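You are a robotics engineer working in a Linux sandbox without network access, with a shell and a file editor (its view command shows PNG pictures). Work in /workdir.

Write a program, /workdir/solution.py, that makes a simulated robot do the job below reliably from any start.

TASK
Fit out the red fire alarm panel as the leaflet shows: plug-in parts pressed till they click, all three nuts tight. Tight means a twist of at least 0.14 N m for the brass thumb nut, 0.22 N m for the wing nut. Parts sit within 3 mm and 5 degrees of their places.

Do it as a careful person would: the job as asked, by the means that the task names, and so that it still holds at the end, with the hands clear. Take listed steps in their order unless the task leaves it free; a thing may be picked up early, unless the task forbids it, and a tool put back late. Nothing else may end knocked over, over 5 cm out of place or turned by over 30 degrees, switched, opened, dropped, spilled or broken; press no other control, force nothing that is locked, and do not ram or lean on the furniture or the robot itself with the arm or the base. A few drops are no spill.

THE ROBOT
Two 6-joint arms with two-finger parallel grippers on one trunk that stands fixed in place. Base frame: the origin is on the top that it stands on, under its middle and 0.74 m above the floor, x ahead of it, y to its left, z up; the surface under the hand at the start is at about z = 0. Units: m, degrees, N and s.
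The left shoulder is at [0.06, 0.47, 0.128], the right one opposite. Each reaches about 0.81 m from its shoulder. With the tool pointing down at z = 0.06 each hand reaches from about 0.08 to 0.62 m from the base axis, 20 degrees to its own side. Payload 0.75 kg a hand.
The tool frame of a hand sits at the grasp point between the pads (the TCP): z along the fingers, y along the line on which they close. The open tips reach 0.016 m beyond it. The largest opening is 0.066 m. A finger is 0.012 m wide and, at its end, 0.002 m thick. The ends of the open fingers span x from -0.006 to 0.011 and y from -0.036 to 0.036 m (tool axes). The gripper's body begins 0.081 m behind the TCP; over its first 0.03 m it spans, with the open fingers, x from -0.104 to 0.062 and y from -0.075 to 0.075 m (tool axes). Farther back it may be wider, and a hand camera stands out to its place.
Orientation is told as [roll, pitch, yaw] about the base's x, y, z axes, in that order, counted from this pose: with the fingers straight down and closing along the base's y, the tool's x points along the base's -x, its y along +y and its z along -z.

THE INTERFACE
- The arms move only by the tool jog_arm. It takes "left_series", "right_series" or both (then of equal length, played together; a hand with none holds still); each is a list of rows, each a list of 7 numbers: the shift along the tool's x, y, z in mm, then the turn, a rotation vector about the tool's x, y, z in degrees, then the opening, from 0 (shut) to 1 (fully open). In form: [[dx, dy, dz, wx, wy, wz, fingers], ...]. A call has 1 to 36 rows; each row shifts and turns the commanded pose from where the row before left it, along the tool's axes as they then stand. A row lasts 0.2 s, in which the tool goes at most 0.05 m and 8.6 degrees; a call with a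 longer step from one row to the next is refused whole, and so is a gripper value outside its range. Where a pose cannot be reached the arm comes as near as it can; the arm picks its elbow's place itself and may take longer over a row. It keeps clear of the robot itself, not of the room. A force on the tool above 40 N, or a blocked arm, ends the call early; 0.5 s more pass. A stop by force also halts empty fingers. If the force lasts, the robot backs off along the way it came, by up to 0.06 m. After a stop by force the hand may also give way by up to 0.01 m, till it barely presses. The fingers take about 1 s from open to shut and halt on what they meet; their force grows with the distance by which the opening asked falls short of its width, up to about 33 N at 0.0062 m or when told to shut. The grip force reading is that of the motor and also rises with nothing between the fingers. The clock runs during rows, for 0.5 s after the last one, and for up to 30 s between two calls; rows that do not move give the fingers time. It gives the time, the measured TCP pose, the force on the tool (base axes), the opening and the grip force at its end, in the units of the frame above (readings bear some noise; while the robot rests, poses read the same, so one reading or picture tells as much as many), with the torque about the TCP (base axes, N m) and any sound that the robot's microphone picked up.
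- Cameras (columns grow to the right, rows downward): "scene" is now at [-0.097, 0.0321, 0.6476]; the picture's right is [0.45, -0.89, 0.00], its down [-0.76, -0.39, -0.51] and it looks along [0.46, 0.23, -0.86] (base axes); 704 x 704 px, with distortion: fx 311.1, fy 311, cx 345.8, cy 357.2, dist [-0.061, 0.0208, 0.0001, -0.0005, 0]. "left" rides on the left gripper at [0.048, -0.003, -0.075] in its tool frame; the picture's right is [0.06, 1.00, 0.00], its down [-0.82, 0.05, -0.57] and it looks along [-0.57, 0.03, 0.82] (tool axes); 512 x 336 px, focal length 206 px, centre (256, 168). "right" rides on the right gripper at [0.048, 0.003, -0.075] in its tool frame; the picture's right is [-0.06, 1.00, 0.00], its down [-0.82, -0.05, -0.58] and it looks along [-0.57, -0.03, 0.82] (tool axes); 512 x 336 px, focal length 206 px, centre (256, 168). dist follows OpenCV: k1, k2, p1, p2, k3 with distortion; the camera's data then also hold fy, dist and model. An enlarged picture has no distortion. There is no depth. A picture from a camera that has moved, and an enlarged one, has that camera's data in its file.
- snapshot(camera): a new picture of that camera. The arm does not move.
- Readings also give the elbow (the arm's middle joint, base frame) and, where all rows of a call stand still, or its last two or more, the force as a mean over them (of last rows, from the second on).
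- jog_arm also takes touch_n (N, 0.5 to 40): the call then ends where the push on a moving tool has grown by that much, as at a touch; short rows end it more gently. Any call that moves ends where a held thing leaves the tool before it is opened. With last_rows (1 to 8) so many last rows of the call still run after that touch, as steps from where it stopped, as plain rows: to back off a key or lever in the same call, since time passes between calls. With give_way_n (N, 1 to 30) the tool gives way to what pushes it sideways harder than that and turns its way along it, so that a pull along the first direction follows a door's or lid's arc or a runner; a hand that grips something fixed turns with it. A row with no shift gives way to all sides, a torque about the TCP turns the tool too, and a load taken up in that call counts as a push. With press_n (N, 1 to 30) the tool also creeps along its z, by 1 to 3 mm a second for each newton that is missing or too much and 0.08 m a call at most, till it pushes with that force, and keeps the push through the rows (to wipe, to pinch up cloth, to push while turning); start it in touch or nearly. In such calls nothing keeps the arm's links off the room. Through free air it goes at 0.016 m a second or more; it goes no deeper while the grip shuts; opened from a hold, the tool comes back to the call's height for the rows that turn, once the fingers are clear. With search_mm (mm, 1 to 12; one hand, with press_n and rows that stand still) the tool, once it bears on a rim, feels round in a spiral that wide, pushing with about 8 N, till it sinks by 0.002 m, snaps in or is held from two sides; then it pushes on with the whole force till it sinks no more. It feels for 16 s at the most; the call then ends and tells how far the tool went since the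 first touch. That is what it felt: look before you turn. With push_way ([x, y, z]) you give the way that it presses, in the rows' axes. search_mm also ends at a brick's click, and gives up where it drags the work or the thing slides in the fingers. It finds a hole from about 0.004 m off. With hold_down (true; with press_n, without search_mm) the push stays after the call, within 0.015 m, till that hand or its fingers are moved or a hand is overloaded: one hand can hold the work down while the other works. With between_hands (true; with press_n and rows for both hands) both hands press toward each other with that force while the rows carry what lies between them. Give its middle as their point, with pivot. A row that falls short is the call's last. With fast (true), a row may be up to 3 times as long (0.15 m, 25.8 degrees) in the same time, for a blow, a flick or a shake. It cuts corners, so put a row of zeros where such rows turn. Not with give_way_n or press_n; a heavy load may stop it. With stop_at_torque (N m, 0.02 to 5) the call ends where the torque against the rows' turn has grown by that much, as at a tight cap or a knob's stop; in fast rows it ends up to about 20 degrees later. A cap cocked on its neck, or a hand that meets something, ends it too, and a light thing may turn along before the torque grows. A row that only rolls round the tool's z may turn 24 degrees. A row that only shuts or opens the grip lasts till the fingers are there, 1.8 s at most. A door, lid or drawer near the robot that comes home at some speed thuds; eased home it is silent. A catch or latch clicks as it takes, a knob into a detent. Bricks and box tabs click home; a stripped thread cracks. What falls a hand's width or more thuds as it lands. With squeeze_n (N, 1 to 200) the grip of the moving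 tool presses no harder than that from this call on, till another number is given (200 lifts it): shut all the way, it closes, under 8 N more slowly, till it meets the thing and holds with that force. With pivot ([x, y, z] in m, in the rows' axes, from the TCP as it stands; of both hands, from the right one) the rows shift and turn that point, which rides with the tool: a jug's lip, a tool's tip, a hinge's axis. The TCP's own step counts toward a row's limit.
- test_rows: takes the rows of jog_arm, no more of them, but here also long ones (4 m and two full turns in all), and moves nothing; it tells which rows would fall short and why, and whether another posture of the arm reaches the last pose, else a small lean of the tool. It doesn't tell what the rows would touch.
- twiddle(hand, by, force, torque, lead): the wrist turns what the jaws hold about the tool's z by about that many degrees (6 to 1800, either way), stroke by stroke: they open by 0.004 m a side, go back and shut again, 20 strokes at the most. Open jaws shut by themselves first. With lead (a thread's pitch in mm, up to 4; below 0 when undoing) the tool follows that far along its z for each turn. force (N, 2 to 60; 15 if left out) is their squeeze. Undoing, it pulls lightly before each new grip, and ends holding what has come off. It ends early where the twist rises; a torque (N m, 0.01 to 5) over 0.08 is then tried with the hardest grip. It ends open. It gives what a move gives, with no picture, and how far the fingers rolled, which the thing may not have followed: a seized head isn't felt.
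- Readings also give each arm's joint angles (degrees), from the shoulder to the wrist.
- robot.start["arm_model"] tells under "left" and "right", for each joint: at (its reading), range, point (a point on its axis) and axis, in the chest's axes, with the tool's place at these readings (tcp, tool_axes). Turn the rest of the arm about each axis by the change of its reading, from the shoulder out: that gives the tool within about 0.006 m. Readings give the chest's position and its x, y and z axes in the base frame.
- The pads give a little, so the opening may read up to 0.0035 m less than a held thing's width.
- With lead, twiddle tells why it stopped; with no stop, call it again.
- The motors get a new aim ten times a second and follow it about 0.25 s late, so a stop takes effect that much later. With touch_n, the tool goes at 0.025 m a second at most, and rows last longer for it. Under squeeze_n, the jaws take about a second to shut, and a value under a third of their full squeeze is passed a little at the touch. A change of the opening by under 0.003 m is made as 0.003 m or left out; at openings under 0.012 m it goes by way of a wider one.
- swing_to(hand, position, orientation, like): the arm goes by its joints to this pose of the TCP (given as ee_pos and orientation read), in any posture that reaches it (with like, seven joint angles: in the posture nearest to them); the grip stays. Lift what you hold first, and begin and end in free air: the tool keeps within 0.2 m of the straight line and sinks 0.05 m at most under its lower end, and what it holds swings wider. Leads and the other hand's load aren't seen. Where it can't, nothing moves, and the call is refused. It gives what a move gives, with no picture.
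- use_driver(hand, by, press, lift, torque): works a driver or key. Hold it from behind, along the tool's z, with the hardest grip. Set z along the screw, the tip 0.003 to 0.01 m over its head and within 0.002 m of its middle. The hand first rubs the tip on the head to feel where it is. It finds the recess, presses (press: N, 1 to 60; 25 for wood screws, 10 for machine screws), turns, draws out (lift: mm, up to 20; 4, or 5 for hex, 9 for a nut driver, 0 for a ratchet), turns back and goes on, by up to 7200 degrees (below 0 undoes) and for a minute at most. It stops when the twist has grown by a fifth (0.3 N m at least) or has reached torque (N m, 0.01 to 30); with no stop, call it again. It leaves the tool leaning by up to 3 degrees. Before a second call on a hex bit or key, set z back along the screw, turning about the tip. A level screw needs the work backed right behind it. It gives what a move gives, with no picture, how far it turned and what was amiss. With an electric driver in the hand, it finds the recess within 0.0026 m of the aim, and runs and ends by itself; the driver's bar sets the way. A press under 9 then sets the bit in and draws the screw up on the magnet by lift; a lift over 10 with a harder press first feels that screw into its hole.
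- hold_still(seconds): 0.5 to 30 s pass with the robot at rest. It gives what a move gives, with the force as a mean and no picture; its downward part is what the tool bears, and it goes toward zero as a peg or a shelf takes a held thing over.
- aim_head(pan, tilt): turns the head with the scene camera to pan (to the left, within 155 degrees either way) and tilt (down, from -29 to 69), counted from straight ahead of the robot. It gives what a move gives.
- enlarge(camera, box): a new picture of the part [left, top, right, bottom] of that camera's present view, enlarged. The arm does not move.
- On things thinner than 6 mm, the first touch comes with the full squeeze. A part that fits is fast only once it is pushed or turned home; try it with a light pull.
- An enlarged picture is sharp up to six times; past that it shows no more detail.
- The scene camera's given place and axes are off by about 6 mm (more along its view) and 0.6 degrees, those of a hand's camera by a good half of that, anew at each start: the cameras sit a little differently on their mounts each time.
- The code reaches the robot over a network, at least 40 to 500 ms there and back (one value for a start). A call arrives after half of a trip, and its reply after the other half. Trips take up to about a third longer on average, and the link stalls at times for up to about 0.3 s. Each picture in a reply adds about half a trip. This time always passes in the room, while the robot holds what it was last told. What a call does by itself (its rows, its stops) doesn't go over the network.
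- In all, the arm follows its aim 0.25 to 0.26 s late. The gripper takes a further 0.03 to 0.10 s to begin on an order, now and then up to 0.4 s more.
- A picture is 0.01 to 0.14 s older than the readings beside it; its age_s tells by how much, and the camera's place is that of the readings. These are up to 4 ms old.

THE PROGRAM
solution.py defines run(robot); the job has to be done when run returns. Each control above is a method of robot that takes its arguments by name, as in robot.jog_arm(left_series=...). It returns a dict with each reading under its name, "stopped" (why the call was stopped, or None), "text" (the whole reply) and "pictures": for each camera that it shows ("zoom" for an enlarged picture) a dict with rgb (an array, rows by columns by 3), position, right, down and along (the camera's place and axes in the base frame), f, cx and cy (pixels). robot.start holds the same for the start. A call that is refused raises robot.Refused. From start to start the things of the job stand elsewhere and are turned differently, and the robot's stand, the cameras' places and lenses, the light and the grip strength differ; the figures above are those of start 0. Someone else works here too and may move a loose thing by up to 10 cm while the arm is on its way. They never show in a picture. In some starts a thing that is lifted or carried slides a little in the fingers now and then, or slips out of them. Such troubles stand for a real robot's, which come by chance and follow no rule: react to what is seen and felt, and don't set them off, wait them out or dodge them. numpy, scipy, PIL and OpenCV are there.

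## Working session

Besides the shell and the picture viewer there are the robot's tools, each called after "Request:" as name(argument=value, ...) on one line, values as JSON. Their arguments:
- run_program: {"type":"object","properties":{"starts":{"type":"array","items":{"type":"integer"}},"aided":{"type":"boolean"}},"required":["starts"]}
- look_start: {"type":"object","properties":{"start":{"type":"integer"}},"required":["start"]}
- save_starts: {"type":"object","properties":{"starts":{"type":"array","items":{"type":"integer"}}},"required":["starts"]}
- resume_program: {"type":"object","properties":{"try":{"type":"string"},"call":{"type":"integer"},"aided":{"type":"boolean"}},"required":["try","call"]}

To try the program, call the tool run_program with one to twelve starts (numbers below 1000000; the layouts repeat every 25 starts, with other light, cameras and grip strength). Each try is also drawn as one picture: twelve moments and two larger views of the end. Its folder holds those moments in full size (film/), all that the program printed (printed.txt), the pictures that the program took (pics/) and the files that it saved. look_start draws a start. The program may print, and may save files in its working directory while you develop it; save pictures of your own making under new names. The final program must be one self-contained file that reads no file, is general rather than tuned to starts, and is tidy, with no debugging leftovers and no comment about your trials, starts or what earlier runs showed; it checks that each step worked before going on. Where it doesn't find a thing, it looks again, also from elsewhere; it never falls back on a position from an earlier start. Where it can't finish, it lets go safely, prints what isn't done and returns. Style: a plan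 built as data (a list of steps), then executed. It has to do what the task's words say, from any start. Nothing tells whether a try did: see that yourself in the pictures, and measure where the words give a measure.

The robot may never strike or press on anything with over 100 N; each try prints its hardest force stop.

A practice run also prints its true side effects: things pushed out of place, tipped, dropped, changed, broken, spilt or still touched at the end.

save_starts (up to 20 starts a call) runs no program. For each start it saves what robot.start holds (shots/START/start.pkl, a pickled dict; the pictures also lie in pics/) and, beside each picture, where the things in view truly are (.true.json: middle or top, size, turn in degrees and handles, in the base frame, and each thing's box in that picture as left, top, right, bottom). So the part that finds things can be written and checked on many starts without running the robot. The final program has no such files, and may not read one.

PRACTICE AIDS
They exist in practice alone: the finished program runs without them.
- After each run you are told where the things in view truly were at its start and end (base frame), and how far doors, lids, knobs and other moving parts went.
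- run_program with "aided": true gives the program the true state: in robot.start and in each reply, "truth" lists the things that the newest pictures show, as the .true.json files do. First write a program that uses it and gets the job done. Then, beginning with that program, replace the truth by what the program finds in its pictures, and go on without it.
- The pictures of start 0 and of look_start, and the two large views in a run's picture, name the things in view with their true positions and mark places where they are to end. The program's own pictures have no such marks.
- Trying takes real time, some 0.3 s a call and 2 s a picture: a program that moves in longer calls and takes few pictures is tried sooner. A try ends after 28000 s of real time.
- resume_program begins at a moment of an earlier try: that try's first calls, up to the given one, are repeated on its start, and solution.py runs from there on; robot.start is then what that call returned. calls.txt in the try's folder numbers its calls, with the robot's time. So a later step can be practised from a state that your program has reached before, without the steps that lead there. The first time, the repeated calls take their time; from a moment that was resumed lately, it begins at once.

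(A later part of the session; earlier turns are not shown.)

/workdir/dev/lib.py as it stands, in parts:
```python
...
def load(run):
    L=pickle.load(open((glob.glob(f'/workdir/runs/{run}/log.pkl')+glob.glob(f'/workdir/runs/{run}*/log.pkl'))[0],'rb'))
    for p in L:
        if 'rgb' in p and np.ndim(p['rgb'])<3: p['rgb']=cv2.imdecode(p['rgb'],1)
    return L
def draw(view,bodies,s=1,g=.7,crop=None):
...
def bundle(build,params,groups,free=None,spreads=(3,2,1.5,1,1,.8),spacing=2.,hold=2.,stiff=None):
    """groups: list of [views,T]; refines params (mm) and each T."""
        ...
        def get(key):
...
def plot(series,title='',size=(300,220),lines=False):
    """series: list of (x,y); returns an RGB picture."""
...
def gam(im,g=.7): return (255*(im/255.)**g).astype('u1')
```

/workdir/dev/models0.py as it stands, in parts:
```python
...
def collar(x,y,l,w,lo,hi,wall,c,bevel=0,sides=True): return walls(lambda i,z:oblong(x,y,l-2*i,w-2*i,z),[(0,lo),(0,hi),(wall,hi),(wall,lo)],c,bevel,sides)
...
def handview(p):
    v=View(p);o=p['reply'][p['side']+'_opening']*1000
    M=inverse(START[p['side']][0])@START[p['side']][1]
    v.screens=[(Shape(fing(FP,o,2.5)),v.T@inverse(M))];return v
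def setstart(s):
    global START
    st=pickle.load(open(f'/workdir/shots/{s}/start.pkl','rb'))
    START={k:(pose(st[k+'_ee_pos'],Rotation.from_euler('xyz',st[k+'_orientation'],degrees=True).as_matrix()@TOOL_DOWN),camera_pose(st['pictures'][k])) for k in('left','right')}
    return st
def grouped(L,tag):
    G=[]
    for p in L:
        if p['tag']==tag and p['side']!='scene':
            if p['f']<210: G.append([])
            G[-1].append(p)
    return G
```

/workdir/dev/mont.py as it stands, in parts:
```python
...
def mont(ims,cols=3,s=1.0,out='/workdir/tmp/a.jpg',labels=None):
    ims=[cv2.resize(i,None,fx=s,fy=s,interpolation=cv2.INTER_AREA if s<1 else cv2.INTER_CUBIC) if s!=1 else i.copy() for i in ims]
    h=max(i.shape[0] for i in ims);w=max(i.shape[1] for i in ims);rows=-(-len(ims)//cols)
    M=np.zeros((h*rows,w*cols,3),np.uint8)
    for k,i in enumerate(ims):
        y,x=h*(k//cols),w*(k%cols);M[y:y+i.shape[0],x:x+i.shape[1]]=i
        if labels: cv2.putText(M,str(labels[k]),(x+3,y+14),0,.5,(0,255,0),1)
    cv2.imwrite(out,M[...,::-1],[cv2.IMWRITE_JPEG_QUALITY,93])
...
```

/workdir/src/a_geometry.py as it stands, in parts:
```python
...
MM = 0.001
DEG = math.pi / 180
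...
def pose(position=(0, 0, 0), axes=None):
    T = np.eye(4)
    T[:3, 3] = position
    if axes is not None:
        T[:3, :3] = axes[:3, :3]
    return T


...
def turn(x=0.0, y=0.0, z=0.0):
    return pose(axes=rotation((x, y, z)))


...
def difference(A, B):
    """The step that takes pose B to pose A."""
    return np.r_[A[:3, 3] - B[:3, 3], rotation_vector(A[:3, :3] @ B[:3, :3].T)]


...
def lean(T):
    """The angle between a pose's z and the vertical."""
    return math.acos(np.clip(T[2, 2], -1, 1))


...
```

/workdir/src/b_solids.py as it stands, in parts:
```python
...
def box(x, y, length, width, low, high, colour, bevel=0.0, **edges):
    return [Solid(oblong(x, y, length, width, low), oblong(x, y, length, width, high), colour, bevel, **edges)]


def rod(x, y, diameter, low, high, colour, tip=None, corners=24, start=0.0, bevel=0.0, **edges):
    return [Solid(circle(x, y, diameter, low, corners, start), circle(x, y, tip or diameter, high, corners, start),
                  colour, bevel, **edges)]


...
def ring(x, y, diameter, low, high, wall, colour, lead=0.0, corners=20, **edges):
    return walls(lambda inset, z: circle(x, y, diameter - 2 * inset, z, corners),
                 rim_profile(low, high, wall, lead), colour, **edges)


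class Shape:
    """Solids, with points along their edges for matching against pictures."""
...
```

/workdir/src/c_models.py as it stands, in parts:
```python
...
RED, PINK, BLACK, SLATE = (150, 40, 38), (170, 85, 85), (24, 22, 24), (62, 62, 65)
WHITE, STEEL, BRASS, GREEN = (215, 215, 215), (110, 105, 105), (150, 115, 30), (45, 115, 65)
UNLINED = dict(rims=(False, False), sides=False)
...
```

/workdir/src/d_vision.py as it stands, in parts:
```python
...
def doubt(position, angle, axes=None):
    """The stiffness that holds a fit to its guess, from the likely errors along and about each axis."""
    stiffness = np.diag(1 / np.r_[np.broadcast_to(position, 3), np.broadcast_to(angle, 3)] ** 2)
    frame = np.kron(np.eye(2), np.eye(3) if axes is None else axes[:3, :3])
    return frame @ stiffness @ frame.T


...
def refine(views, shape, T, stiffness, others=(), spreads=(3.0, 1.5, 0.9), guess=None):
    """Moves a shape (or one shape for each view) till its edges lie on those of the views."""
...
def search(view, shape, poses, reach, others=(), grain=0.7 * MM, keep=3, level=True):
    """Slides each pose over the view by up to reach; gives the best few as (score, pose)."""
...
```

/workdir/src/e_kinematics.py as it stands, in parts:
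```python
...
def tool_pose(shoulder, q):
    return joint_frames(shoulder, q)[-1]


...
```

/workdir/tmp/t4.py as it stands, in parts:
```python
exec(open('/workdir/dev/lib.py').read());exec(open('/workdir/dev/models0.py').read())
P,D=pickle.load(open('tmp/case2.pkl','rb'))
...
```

View /workdir/tmp/a.jpg

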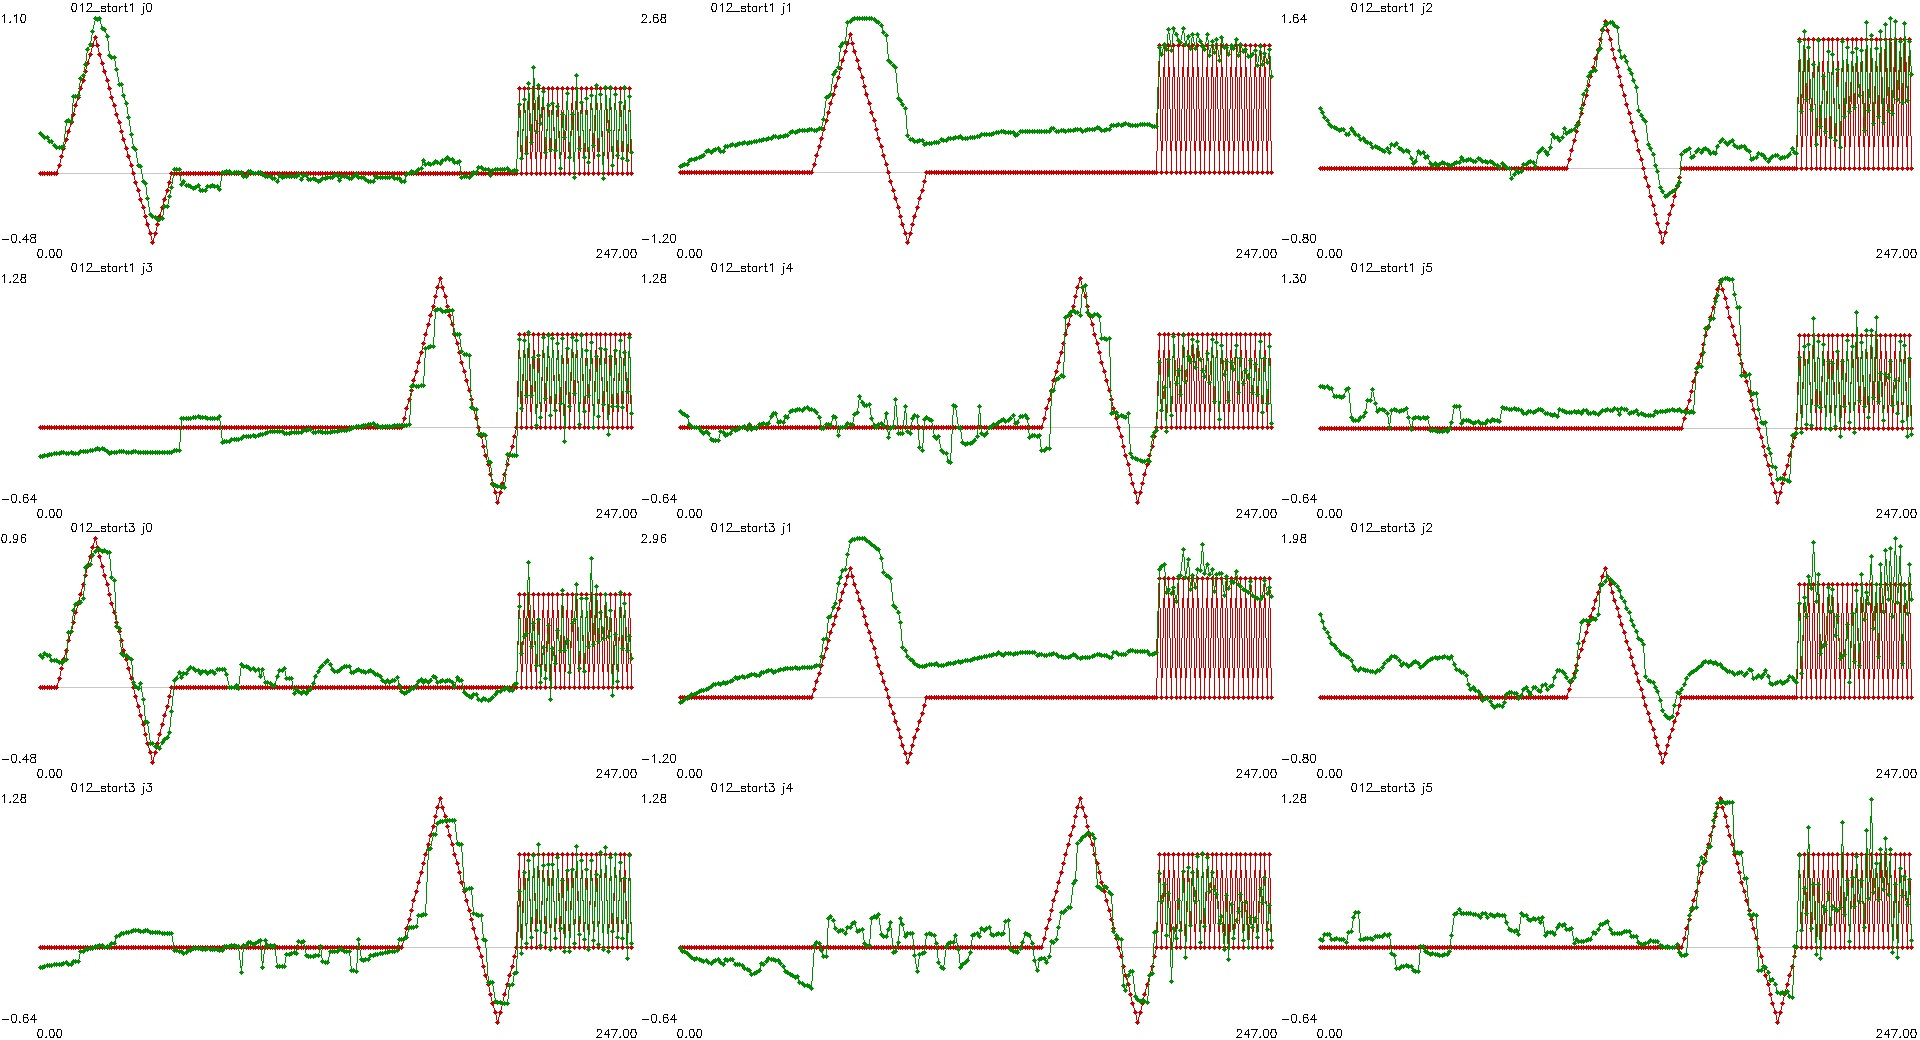

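```bash
cd /workdir; cat > tmp/t15.py <<'E'
exec(open('/workdir/dev/lib.py').read())
U=np.r_[[1000]*3,[1/DEG]*3];S=pose((.06,.47,.128))
ims=[]
for run in('012_start1','012_start3'):
    L=pickle.load(open(f'/workdir/runs/{run}/log.pkl','rb'))
    D=np.array([difference(tool_pose(S,e['p']),tool_pose(S,e['aim']))*U for e in L]);t=np.arange(len(L));Q=np.array([(e['p']-e['aim'])/DEG for e in L])
    for j in range(6): ims.append(plot([(t[:200],D[:200,j]),(t[200::2],D[200::2,j]),(t[201::2],D[201::2,j])],f'{run} c{j}',(640,260),True))
    for a,b in((200,224),(224,248)):
        for k in(0,1): print(run,a,k,D[a+k:b:2].std(0),Q[a+k:b:2].mean(0),Q[a+k:b:2].std(0))
    R=np.vstack([Q[a+k:b:2]-Q[a+k:b:2].mean(0) for a,b in((200,224),(224,248)) for k in (0,1)]);print(np.corrcoef(R.T))
mont(ims,3)
E
python3 tmp/t15.py
```

```text
012_start1 200 0 [0.484 0.375 0.515 0.089 0.106 0.056] [-0.063  0.151 -0.125 -0.069 -0.174 -0.109] [0.093 0.113 0.138 0.063 0.134 0.102]
012_start1 200 1 [0.609 0.375 0.586 0.07  0.133 0.057] [0.167 2.168 0.489 0.154 0.33  0.043] [0.102 0.099 0.17  0.116 0.184 0.09 ]
012_start1 224 0 [0.431 0.296 0.327 0.057 0.053 0.185] [-0.026 -0.011  0.066 -0.11  -0.178 -0.103] [0.053 0.097 0.124 0.06  0.08  0.187]
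012_start1 224 1 [0.273 0.476 0.259 0.09  0.134 0.099] [0.126 1.986 0.656 0.133 0.274 0.146] [0.079 0.137 0.158 0.103 0.143 0.138]
[[ 1.     0.26  -0.07  -0.63   0.06   0.557]
 [ 0.26   1.    -0.827 -0.09   0.588  0.5  ]
 [-0.07  -0.827  1.     0.063 -0.84  -0.36 ]
 [-0.63  -0.09   0.063  1.    -0.229 -0.46 ]
 [ 0.06   0.588 -0.84  -0.229  1.     0.301]
 [ 0.557  0.5   -0.36  -0.46   0.301  1.   ]]
012_start3 200 0 [1.069 1.36  0.934 0.13  0.128 0.105] [-0.175  0.198 -0.22  -0.107 -0.202 -0.207] [0.152 0.236 0.378 0.099 0.175 0.238]
012_start3 200 1 [1.143 1.177 1.079 0.085 0.118 0.151] [0.179 2.129 0.713 0.044 0.175 0.191] [0.135 0.199 0.351 0.071 0.226 0.149]
012_start3 224 0 [1.016 0.903 0.665 0.094 0.079 0.158] [-0.045 -0.085  0.226 -0.051 -0.42  -0.021] [0.132 0.163 0.224 0.082 0.11  0.206]
012_start3 224 1 [0.997 0.792 1.244 0.093 0.131 0.117] [0.197 1.985 0.922 0.035 0.116 0.296] [0.114 0.131 0.298 0.065 0.133 0.203]
[[ 1.    -0.007 -0.041 -0.194  0.007  0.743]
 [-0.007  1.    -0.773 -0.326  0.314  0.151]
 [-0.041 -0.773  1.     0.291 -0.7   -0.153]
 [-0.194 -0.326  0.291  1.    -0.31  -0.2  ]
 [ 0.007  0.314 -0.7   -0.31   1.     0.045]
 [ 0.743  0.151 -0.153 -0.2    0.045  1.   ]]
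```

View /workdir/tmp/a.jpg

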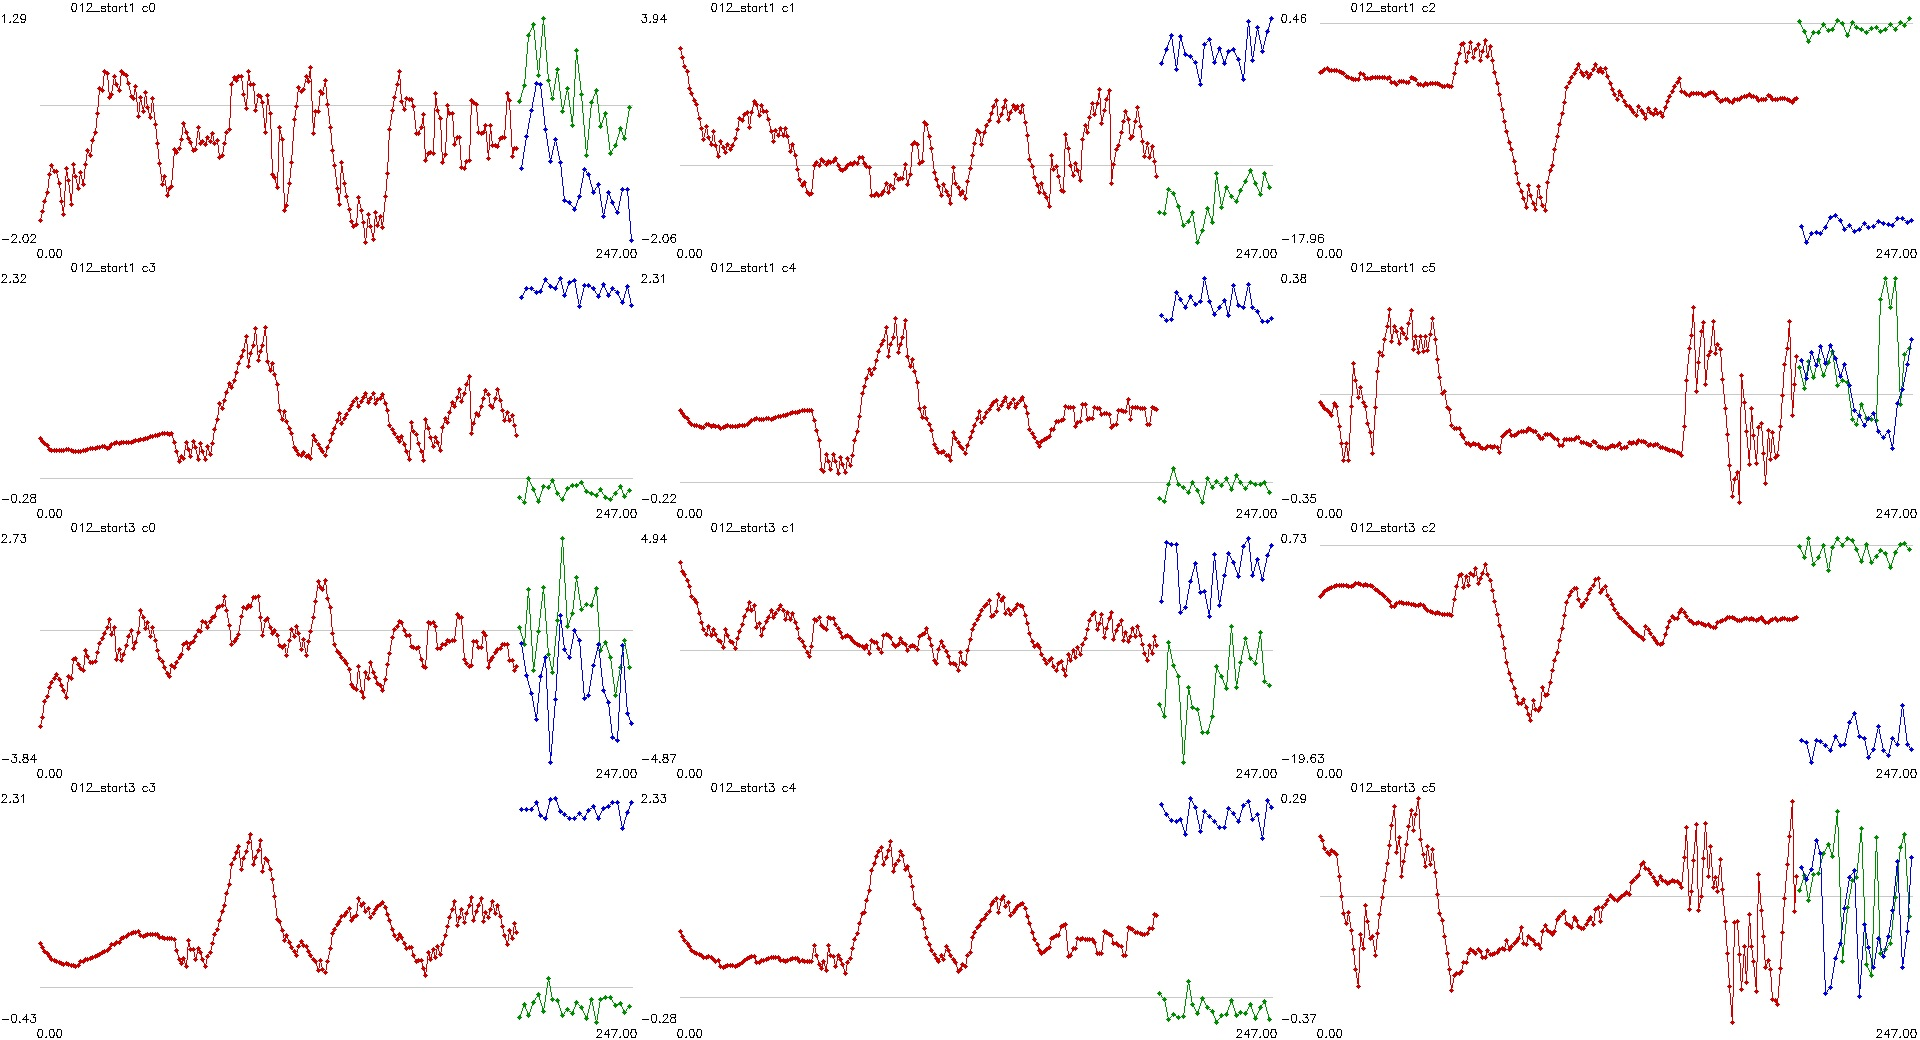

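```bash
cd /workdir
python3 - <<'E'
exec(open('/workdir/dev/lib.py').read())
for r in('006_start5','006_start6','008_start6'):
    L=load(r);print(r,[(i,p['tag'],p.get('side',''),round(p['f'])) for i,p in enumerate(L) if 'tag' in p and p['tag'] not in('case','fingers')])
L=load('008_start6');idx=[i for i,p in enumerate(L) if p['tag']=='board']
mont([gam(L[i]['rgb']) for i in idx[:12]],3,1.25,labels=idx)
E
sed -n 1,60p dev/models0.py
```

```text
006_start5 [(0, 's', 'scene', 309), (136, 'board', 'left', 206), (137, 'board', 'left', 446), (138, 'board', 'left', 446), (139, 'board', 'left', 206), (140, 'board', 'left', 446), (141, 'board', 'left', 446), (142, 'board', 'left', 206), (143, 'board', 'left', 446), (144, 'board', 'left', 446), (145, 'board', 'left', 206), (146, 'board', 'left', 446), (147, 'board', 'left', 446), (148, 'board', 'left', 206), (149, 'board', 'left', 446), (150, 'board', 'left', 446), (151, 'board', 'left', 206), (152, 'board', 'left', 446), (153, 'board', 'left', 446), (154, 'board', 'left', 206), (155, 'board', 'left', 446), (156, 'board', 'left', 446), (157, 'board', 'left', 206), (158, 'board', 'left', 446), (159, 'board', 'left', 446), (160, 'board', 'left', 206), (161, 'board', 'left', 446), (162, 'board', 'left', 446), (163, 'board', 'left', 206), (164, 'board', 'left', 446), (165, 'board', 'left', 446)]
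006_start6 [(0, 's', 'scene', 384), (136, 'board', 'left', 206), (137, 'board', 'left', 446), (138, 'board', 'left', 446), (139, 'board', 'left', 206), (140, 'board', 'left', 446), (141, 'board', 'left', 446), (142, 'board', 'left', 206), (143, 'board', 'left', 446), (144, 'board', 'left', 446), (145, 'board', 'left', 206), (146, 'board', 'left', 446), (147, 'board', 'left', 446), (148, 'board', 'left', 206), (149, 'board', 'left', 446), (150, 'board', 'left', 446), (151, 'board', 'left', 206), (152, 'board', 'left', 446), (153, 'board', 'left', 446), (154, 'board', 'left', 206), (155, 'board', 'left', 446), (156, 'board', 'left', 446), (157, 'board', 'left', 206), (158, 'board', 'left', 446), (159, 'board', 'left', 446), (160, 'board', 'left', 206), (161, 'board', 'left', 446), (162, 'board', 'left', 446), (163, 'board', 'left', 206), (164, 'board', 'left', 446), (165, 'board', 'left', 446)]
008_start6 [(0, 'board', 'left', 206), (1, 'board', 'left', 617), (2, 'board', 'left', 617), (3, 'board', 'left', 617), (4, 'board', 'left', 206), (5, 'board', 'left', 617), (6, 'board', 'left', 617), (7, 'board', 'left', 617), (8, 'board', 'left', 206), (9, 'board', 'left', 617), (10, 'board', 'left', 617), (11, 'board', 'left', 617), (12, 'board', 'left', 206), (13, 'board', 'left', 617), (14, 'board', 'left', 617), (15, 'board', 'left', 617), (16, 'board', 'left', 206), (17, 'board', 'left', 617), (18, 'board', 'left', 617), (19, 'board', 'left', 617), (20, 'board', 'left', 206), (21, 'board', 'left', 617), (22, 'board', 'left', 617), (23, 'board', 'left', 617), (24, 'power supply', 'left', 206), (25, 'power supply', 'left', 411), (26, 'power supply', 'left', 206), (27, 'power supply', 'left', 411), (28, 'standby battery', 'left', 206), (29, 'standby battery', 'left', 411), (30,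 'standby battery', 'left', 206), (31, 'standby battery', 'left', 411), (32, 'yellow battery strap', 'left', 206), (33, 'yellow battery strap', 'left', 411), (34, 'yellow battery strap', 'left', 206), (35, 'yellow battery strap', 'left', 411), (36, 'frames', 'left', 206), (37, 'frames', 'left', 411), (38, 'display', 'right', 206), (39, 'display', 'right', 497), (40, 'display', 'right', 206), (41, 'display', 'right', 497), (42, 'display', 'right', 206), (43, 'display', 'right', 497), (44, 'wing', 'right', 206), (45, 'wing', 'right', 617), (46, 'wing', 'right', 206), (47, 'wing', 'right', 617), (48, 'wing', 'right', 206), (49, 'wing', 'right', 617), (50, 'buzzer', 'right', 206), (51, 'buzzer', 'right', 617), (52, 'buzzer', 'right', 206), (53, 'buzzer', 'right', 617), (54, 'buzzer', 'right', 206), (55, 'buzzer', 'right', 617), (56, 'nut', 'right', 206), (57, 'nut', 'right', 617), (58, 'nut', 'right', 206), (59, 'nut', 'right', 617), (60, 'nut', 'right', 206), (61, 'nut', 'right', 617), (62, 'yellow', 'right', 206), (63, 'yellow', 'right', 617), (64, 'yellow', 'right', 206), (65, 'yellow', 'right', 617), (66, 'yellow', 'right', 206), (67, 'yellow', 'right', 617), (68, 'fuse', 'right', 206), (69, 'fuse', 'right', 617), (70, 'fuse', 'right', 206), (71, 'fuse', 'right', 617), (72, 'fuse', 'right', 206), (73, 'fuse', 'right', 617), (74, 'relay', 'right', 206), (75, 'relay', 'right', 617), (76, 'relay', 'right', 206), (77, 'relay', 'right', 617), (78, 'relay', 'right', 206), (79, 'relay', 'right', 617), (80, 'card', 'right', 206), (81, 'card', 'right', 617), (82, 'card', 'right', 206), (83, 'card', 'right', 617), (84, 'card', 'right', 206), (85, 'card', 'right', 617), (86, 'tower', 'right', 206), (87, 'tower', 'right', 617), (88, 'tower', 'right', 206), (89, 'tower', 'right', 617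), (90, 'tower', 'right', 206), (91, 'tower', 'right', 617)]
RED=(160,45,45);BLACK=(30,30,34);WHITE=(225,225,225);STEEL=(170,170,175);BRASS=(150,115,30);GREEN=(45,115,65)
FP=dict(tf=9.1,tb=-1.,tz=16.0,tt=1.7,slope=9.5,kx=19.,ko=18.85,bx=-25.6,y0=0.1)
def fing(p,o,grow=0):
    out=[]
    for s in(-1,1):
        y=lambda z,e=0:s*(o/2+p['y0']+(p['tz']-z)*p['slope']/100+e)
        sec=lambda z,b,f,t:[(b-grow,y(z,-grow),z),(f+grow,y(z,-grow),z),(f+grow,y(z,t+grow),z),(b-grow,y(z,t+grow),z)]
        bx=p['tb']+(p['bx']-p['tb'])*50/71
        out.append(Solid(sec(p['tz']+grow,p['tb'],p['tf'],p['tt']),sec(-34,bx,p['kx'],p['ko']),(35,35,35),rims=(True,False),sides=(0,2)))
        if grow:
            out.append(Solid(sec(-34,bx,p['kx'],p['ko']),sec(-48,-22,31,22),(35,35,35)))
            out.append(Solid(sec(-48,-22,31,22),sec(-62,-24,31,22),(35,35,35)))
    return out
CP=dict(L=300,W=220,H=28,wall=3,floor=5,foot=1,wx0=-55,wx1=15,wy0=14,wy1=74,wd=8,ph=13.6,hd=11.4,s1x=-114,s1y=80,s2x=74,s2y=8,p1x=-114,p1y=3.5,p2x=74,p2y=72,sh=27,sd=5,std=3.2,pd=5,ptd=2,pph=25,
 tx=-32,ty=-62,th=84,td=6,ttd=4.4,b1x=-87,b2x=23,by=-62,bl=103.3,bw=32.3,bh=15,bwall=3,ux=119,uy=54,ul=44,uw=86,uh=14,uwall=2,
 dx=114,dy=-60,dl=28,dw=39.5,dh=34.4,fl=26.4,fw=39,fh=39.6,fwall=2)
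def sock(x,y,l,w,lo,hi,wall,lead,drop,c): return socket(x,y,l-2*wall,w-2*wall,lo,hi,wall,lead,drop,c)
def collar(x,y,l,w,lo,hi,wall,c,bevel=0,sides=True): return walls(lambda i,z:oblong(x,y,l-2*i,w-2*i,z),[(0,lo),(0,hi),(wall,hi),(wall,lo)],c,bevel,sides)
MIRROR=(120,35,30);PINK=(170,85,85)
def case(p):
    g=type('o',(),p);f=g.floor
    S=collar(0,0,g.L,g.W,g.foot,g.H,g.wall,RED,1.2,(1,2))+box(0,0,g.L-4,g.W-4,g.foot,f,PINK,rims=(False,False),sides=False)
    for x in(g.wx0,g.wx1):
        for y in(g.wy0,g.wy1): S+=rod(x,y,g.wd,f,g.ph,((130,110,110),WHITE),corners=16,rims=(False,True),sides=False)
    for x,y,d,t,h,c in((g.s1x,g.s1y,g.sd,g.std,g.sh,1),(g.s2x,g.s2y,g.sd,g.std,g.sh,1),(g.p1x,g.p1y,g.pd,g.ptd,g.pph,4),(g.p2x,g.p2y,g.pd,g.ptd,g.pph,4)):
        S+=rod(x,y,g.hd,f,g.ph,((90,25,10),BRASS),corners=6,start=np.pi/6,rims=(False,True),sides=False)+rod(x,y,d,g.ph,h-c,(110,100,100),corners=16,rims=(False,False),sides=c==1)+rod(x,y,d,h-c,h,((110,100,100),WHITE),tip=t,corners=8,rims=(False,True),sides=False)
    S+=rod(g.tx,g.ty,5.4,f,g.th-14,MIRROR,corners=16,rims=(False,False),sides=False)+rod(g.tx,g.ty,g.td,g.th-14,g.th-1,(110,110,110),corners=16,rims=(False,False))+rod(g.tx,g.ty,g.td,g.th-1,g.th,((110,110,110),WHITE),tip=g.ttd,corners=12,rims=(False,True),sides=False)
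    for x in(g.b1x,g.b2x): S+=collar(x,g.by,g.bl,g.bw,f,g.bh,g.bwall,((20,18,18),(55,55,55)))
    S+=collar(g.ux,g.uy,g.ul,g.uw,f,g.uh,g.uwall,((140,65,62),(170,170,170)),0,(1,2))
    S+=box(g.dx,g.dy,g.dl,g.dw,f,g.dh,((30,20,20),(65,65,65)))+collar(g.dx,g.dy,g.fl,g.fw,g.dh,g.fh,g.fwall,((25,22,22),(65,65,65)))
    return S
def handview(p):
    v=View(p);o=p['reply'][p['side']+'_opening']*1000
    M=inverse(START[p['side']][0])@START[p['side']][1]
    v.screens=[(Shape(fing(FP,o,2.5)),v.T@inverse(M))];return v
def setstart(s):
    global START
    st=pickle.load(open(f'/workdir/shots/{s}/start.pkl','rb'))
    START={k:(pose(st[k+'_ee_pos'],Rotation.from_euler('xyz',st[k+'_orientation'],degrees=True).as_matrix()@TOOL_DOWN),camera_pose(st['pictures'][k])) for k in('left','right')}
    return st
def grouped(L,tag):
    G=[]
    for p in L:
        if p['tag']==tag and p['side']!='scene':
            if p['f']<210: G.append([])
            G[-1].append(p)
    return G
```

View /workdir/tmp/a.jpg

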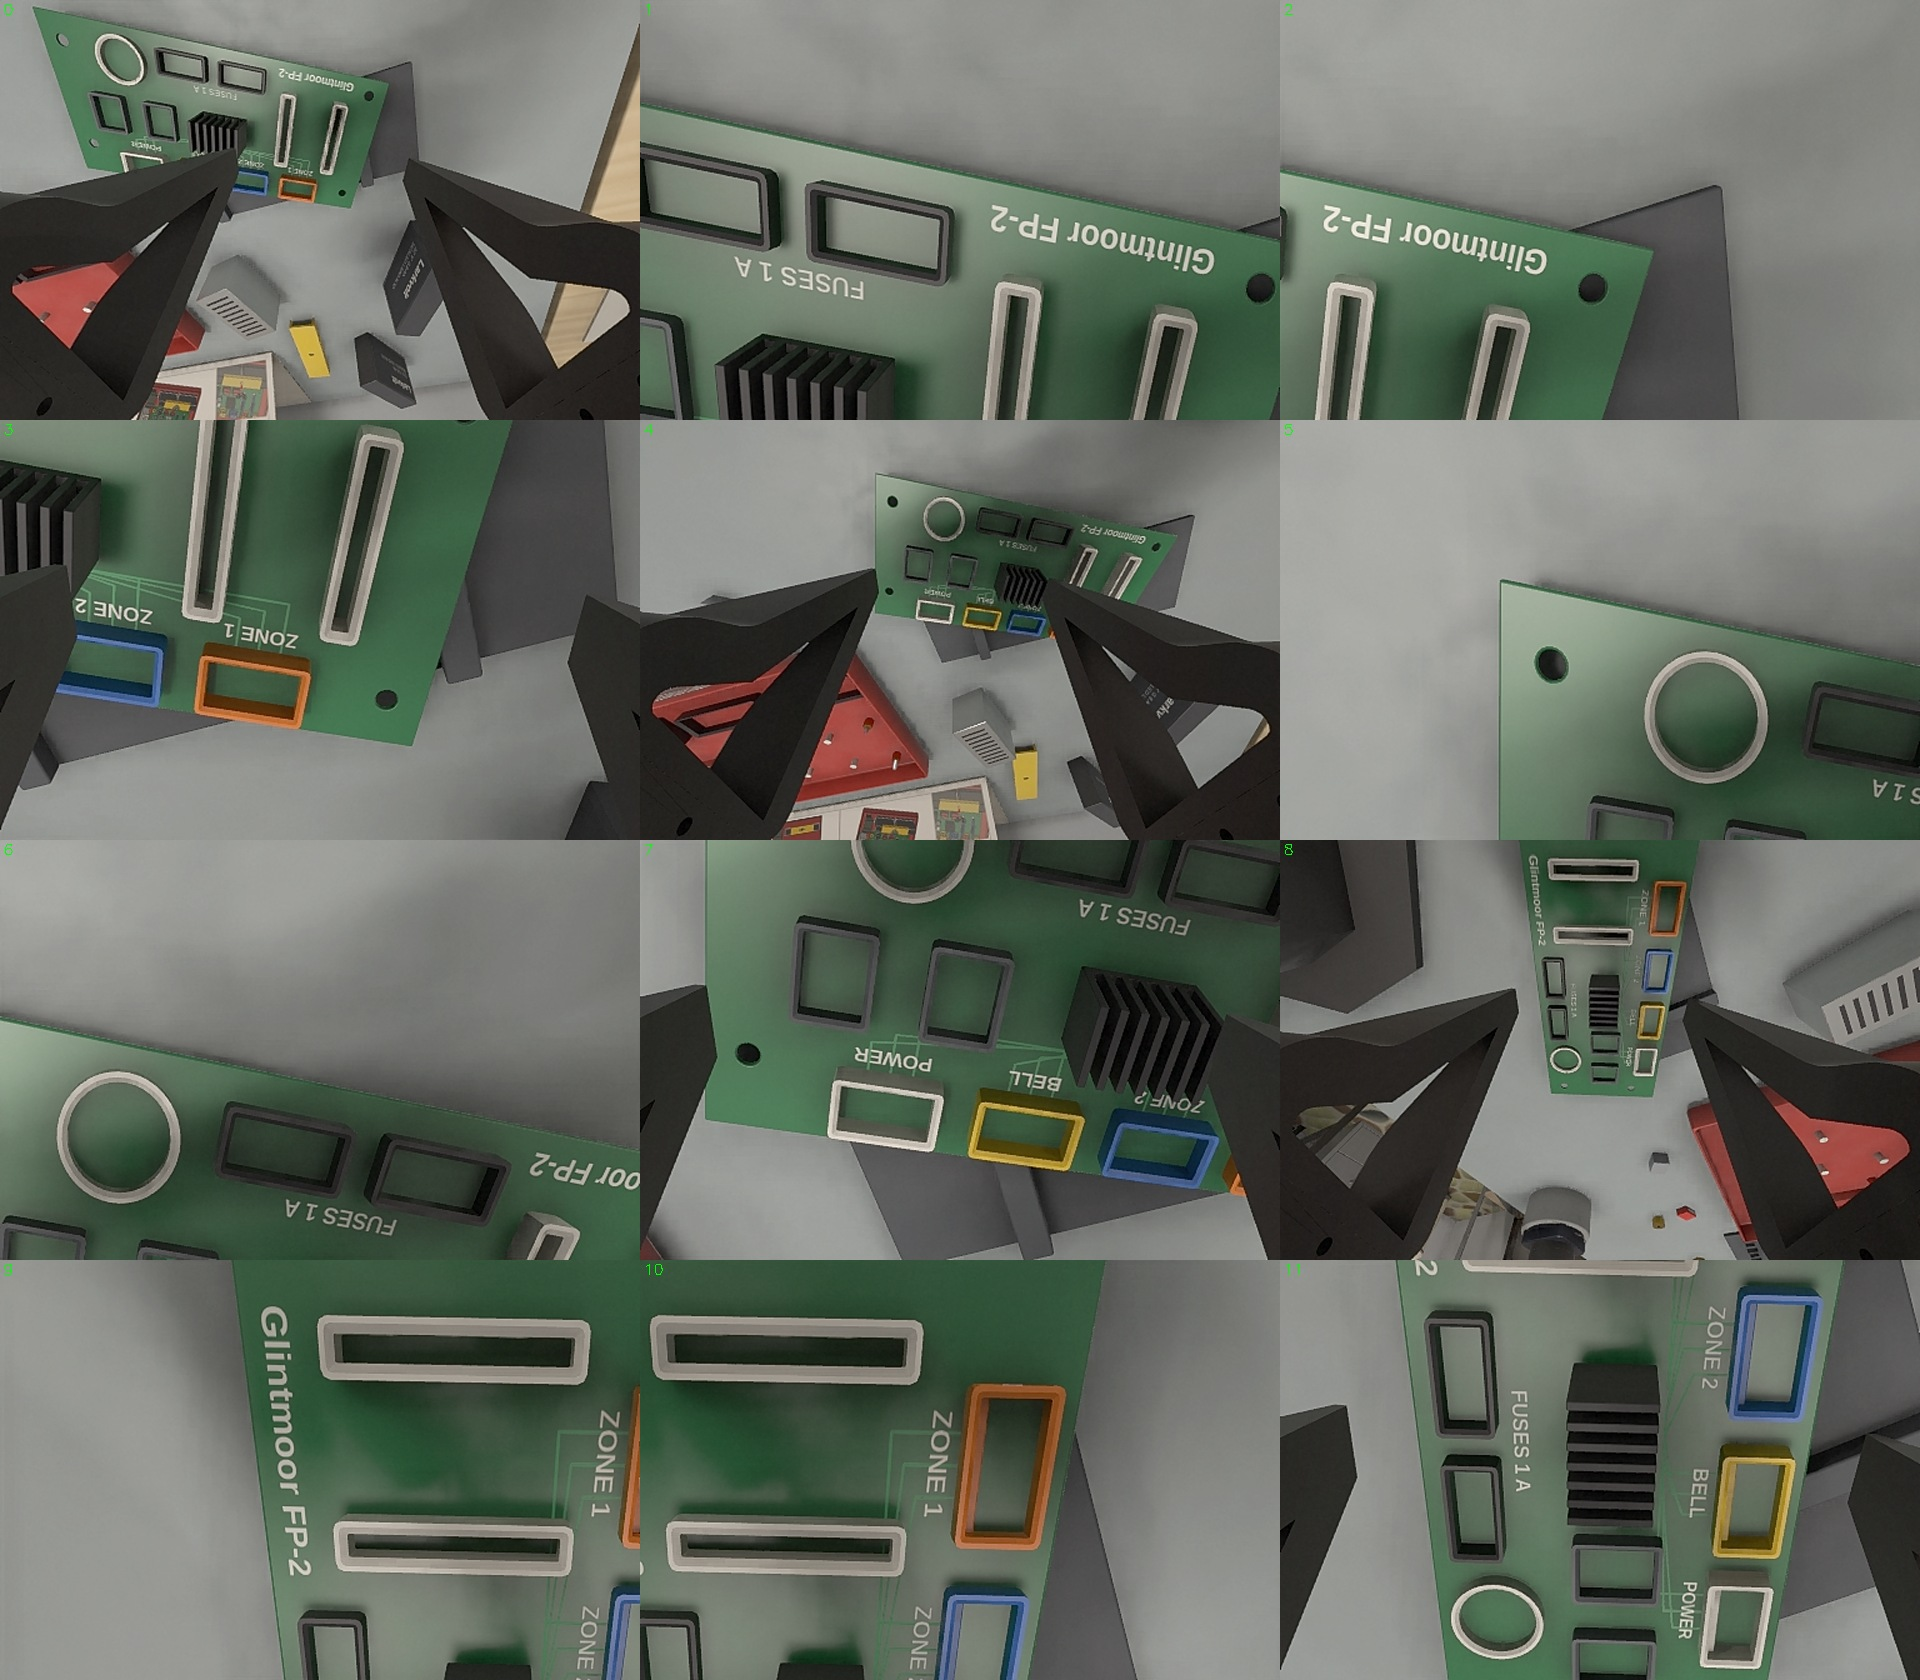

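```bash
cd /workdir; cat > dev/models1.py <<'E'
exec(open('/workdir/dev/models0.py').read().split("CP=dict")[0].replace('RED=','_R=').replace('BLACK=','_B=').replace('WHITE=','_W=').replace('STEEL=','_S='))
exec("def handview"+open('/workdir/dev/models0.py').read().split("def handview")[1])
ORANGE,BLUE,YELLOW=(205,100,30),(50,100,190),(200,160,30)
BP=dict(L=210,W=100,t=2,hd=6.5,px=38,py=37,pl=29.5,pw=17.5,ph=9,pwall=2.2,plead=1,c1=-76,c2=-42,cy=-6,cl=10.5,cw=50,ch=12,cwall=3.4,clead=1.5,
 sx=0,sy=2,sl=30,sw=20,sh=28,fin=2,r1=42,r2=74,ry=3,rl=20.5,rw=25.5,rh=8,rwall=2.2,rlead=1,f1=-12,f2=24,fy=-35,fl=29,fw=15,fh=9,fwall=2.2,flead=1,bx=60,by=-31,bd=27.5,bh=7,bwall=2.2,blead=1)
def board(p):
    g=type('o',(),p);t=g.t
    S=box(0,0,g.L,g.W,0,t,((40,100,55),(70,125,85)),sides=False)
    for x,y in((-94,36),(94,28),(-94,-40),(94,-36)): S+=rod(x,y,g.hd,t-.05,t+.02,(50,50,50),corners=12,rims=(False,True),sides=False)
    for k,c in enumerate((ORANGE,BLUE,YELLOW,WHITE)): S+=collar((k-1.5)*g.px,g.py,g.pl,g.pw,t,g.ph,g.pwall,c,g.plead)
    for x in(g.c1,g.c2): S+=collar(x,g.cy,g.cl,g.cw,t,g.ch,g.cwall,WHITE,g.clead)
    for x in(g.r1,g.r2): S+=collar(x,g.ry,g.rl,g.rw,t,g.rh,g.rwall,(BLACK,SLATE),g.rlead)
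    for x in(g.f1,g.f2): S+=collar(x,g.fy,g.fl,g.fw,t,g.fh,g.fwall,(BLACK,SLATE),g.flead)
    S+=ring(g.bx,g.by,g.bd,t,g.bh,g.bwall,WHITE,g.blead)
    for k in range(7): S+=box(g.sx+(k-3)*(g.sl-g.fin)/6,g.sy,g.fin,g.sw,t,g.sh,((15,15,15),(50,50,52)))
    S+=box(g.sx,g.sy,g.sl-.2,g.sw-.2,t,t+3,(15,15,15),**UNLINED)
    return S
E
cat > tmp/t16.py <<'E'
exec(open('/workdir/dev/lib.py').read());exec(open('/workdir/dev/models1.py').read())
import json
sh=Shape(board(BP),2.5);G=[]
for run,s in(('008_start6',6),('006_start5',5),('006_start6',6)):
    setstart(s);L=load(run)
    tr=[t for t in load(f'007_start{s}')[-1]['truth'] if t['name'].startswith('main')][0]
    if not G: print(tr)
    for g in grouped([p for p in L if 'side' in p],'board'):
        V=[handview(p) for p in g];T0=pose(np.array(tr['centre'])-[0,0,.014])@turn(z=tr['yaw']*DEG)
        c=search(V[0],sh,[T0@turn(z=a*DEG) for a in range(-9,10,3)],.04,grain=1.5*MM)
        f=max((refine(V[:1],sh,T,doubt(.02,.15),spreads=(5,3,2,1.2)) for _,T in c),key=lambda f:f.score)
        f2=refine(V,sh,f.T,doubt(.02,.15),spreads=(5,3,2,1.2));print(run,round(f.score,2),round(f2.score,2),f2.T[:3,3],round(lean(f2.T)/DEG,1))
        if f2.score>.33: G.append([V,f2.T])
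pickle.dump(([([dict(rgb=v.rgb,f=v.f,cx=v.centre[0]+.5,cy=v.centre[1]+.5) for v in g[0]],[v.T for v in g[0]],[v.screens[0][1] for v in g[0]],g[1]) for g in G]),open('/workdir/tmp/boardG.pkl','wb'))
free=[k for k in BP if k not in('L',)]
bundle(board,BP,G,free,spreads=(4,3,2,1.5,1,1))
sh=Shape(board(BP),1.5);mont([draw(v,[(sh,G[i][1])],1.8) for i,k in((0,1),(1,3),(2,1),(2,3)) for v in [G[i][0][k]]],2)
E
time python3 tmp/t16.py
```

```text
{'name': 'main circuit board', 'centre': [0.223, 0.291, 0.029], 'size': [0.21, 0.1, 0.028], 'yaw': -118.0, 'tilt': 0, 'foot_top_z': [0.015, 0.043]}
008_start6 0.62 0.52 [0.223 0.282 0.017] 3.0
008_start6 0.59 0.54 [0.217 0.278 0.014] 3.4
008_start6 0.6 0.54 [0.224 0.28  0.015] 4.6
008_start6 0.64 0.53 [0.227 0.281 0.015] 4.2
008_start6 0.57 0.56 [0.221 0.279 0.015] 4.3
008_start6 0.61 0.57 [0.219 0.277 0.015] 4.7
006_start5 0.59 0.55 [0.156 0.293 0.011] 4.7
006_start5 0.59 0.57 [0.155 0.287 0.011] 6.5
006_start5 0.59 0.53 [0.156 0.301 0.012] 6.6
006_start5 0.61 0.56 [0.156 0.293 0.011] 4.4
006_start5 0.6 0.57 [0.156 0.301 0.014] 5.4
006_start5 0.58 0.57 [0.16  0.298 0.013] 6.0
006_start5 0.57 0.55 [0.162 0.299 0.012] 5.6
006_start5 0.56 0.55 [0.157 0.298 0.013] 5.3
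006_start5 0.6 0.55 [0.16  0.297 0.013] 5.2
006_start5 0.57 0.55 [0.154 0.292 0.012] 5.2
006_start6 0.63 0.61 [0.223 0.278 0.015] 4.9
006_start6 0.63 0.59 [0.219 0.276 0.014] 4.2
006_start6 0.59 0.56 [0.218 0.278 0.011] 3.7
006_start6 0.64 0.61 [0.227 0.284 0.013] 4.6
006_start6 0.58 0.59 [0.217 0.277 0.013] 4.3
006_start6 0.62 0.57 [0.224 0.277 0.015] 4.7
006_start6 0.62 0.57 [0.224 0.277 0.015] 4.7
006_start6 0.62 0.59 [0.224 0.28  0.014] 4.8
006_start6 0.64 0.61 [0.222 0.277 0.011] 4.8
006_start6 0.65 0.63 [0.219 0.278 0.011] 4.7
W=99.79 t=1.64(0.25) hd=6.43 px=38.10 py=36.20 pl=28.94 pw=17.83 ph=8.90(0.25) pwall=2.24 plead=0.02 c1=-76.14 c2=-42.09 cy=-7.96 cl=9.85 cw=49.94 ch=10.59(0.25) cwall=2.75 clead=0.06 sx=0.01 sy=0.08 sl=29.97 sw=19.96 sh=27.31(0.25) fin=1.93 r1=41.92 r2=74.22 ry=2.12 rl=17.75 rw=22.66 rh=4.65(0.26) rwall=1.33 rlead=1.31 f1=-12.02 f2=24.05 fy=-35.93 fl=28.48 fw=14.43 fh=8.12(0.25) fwall=1.97 flead=1.01 bx=60.18 by=-32.00 bd=27.14 bh=5.85(0.26) bwall=2.18 blead=-0.02
real	0m44.078s
user	0m43.289s
sys	0m0.756s
```

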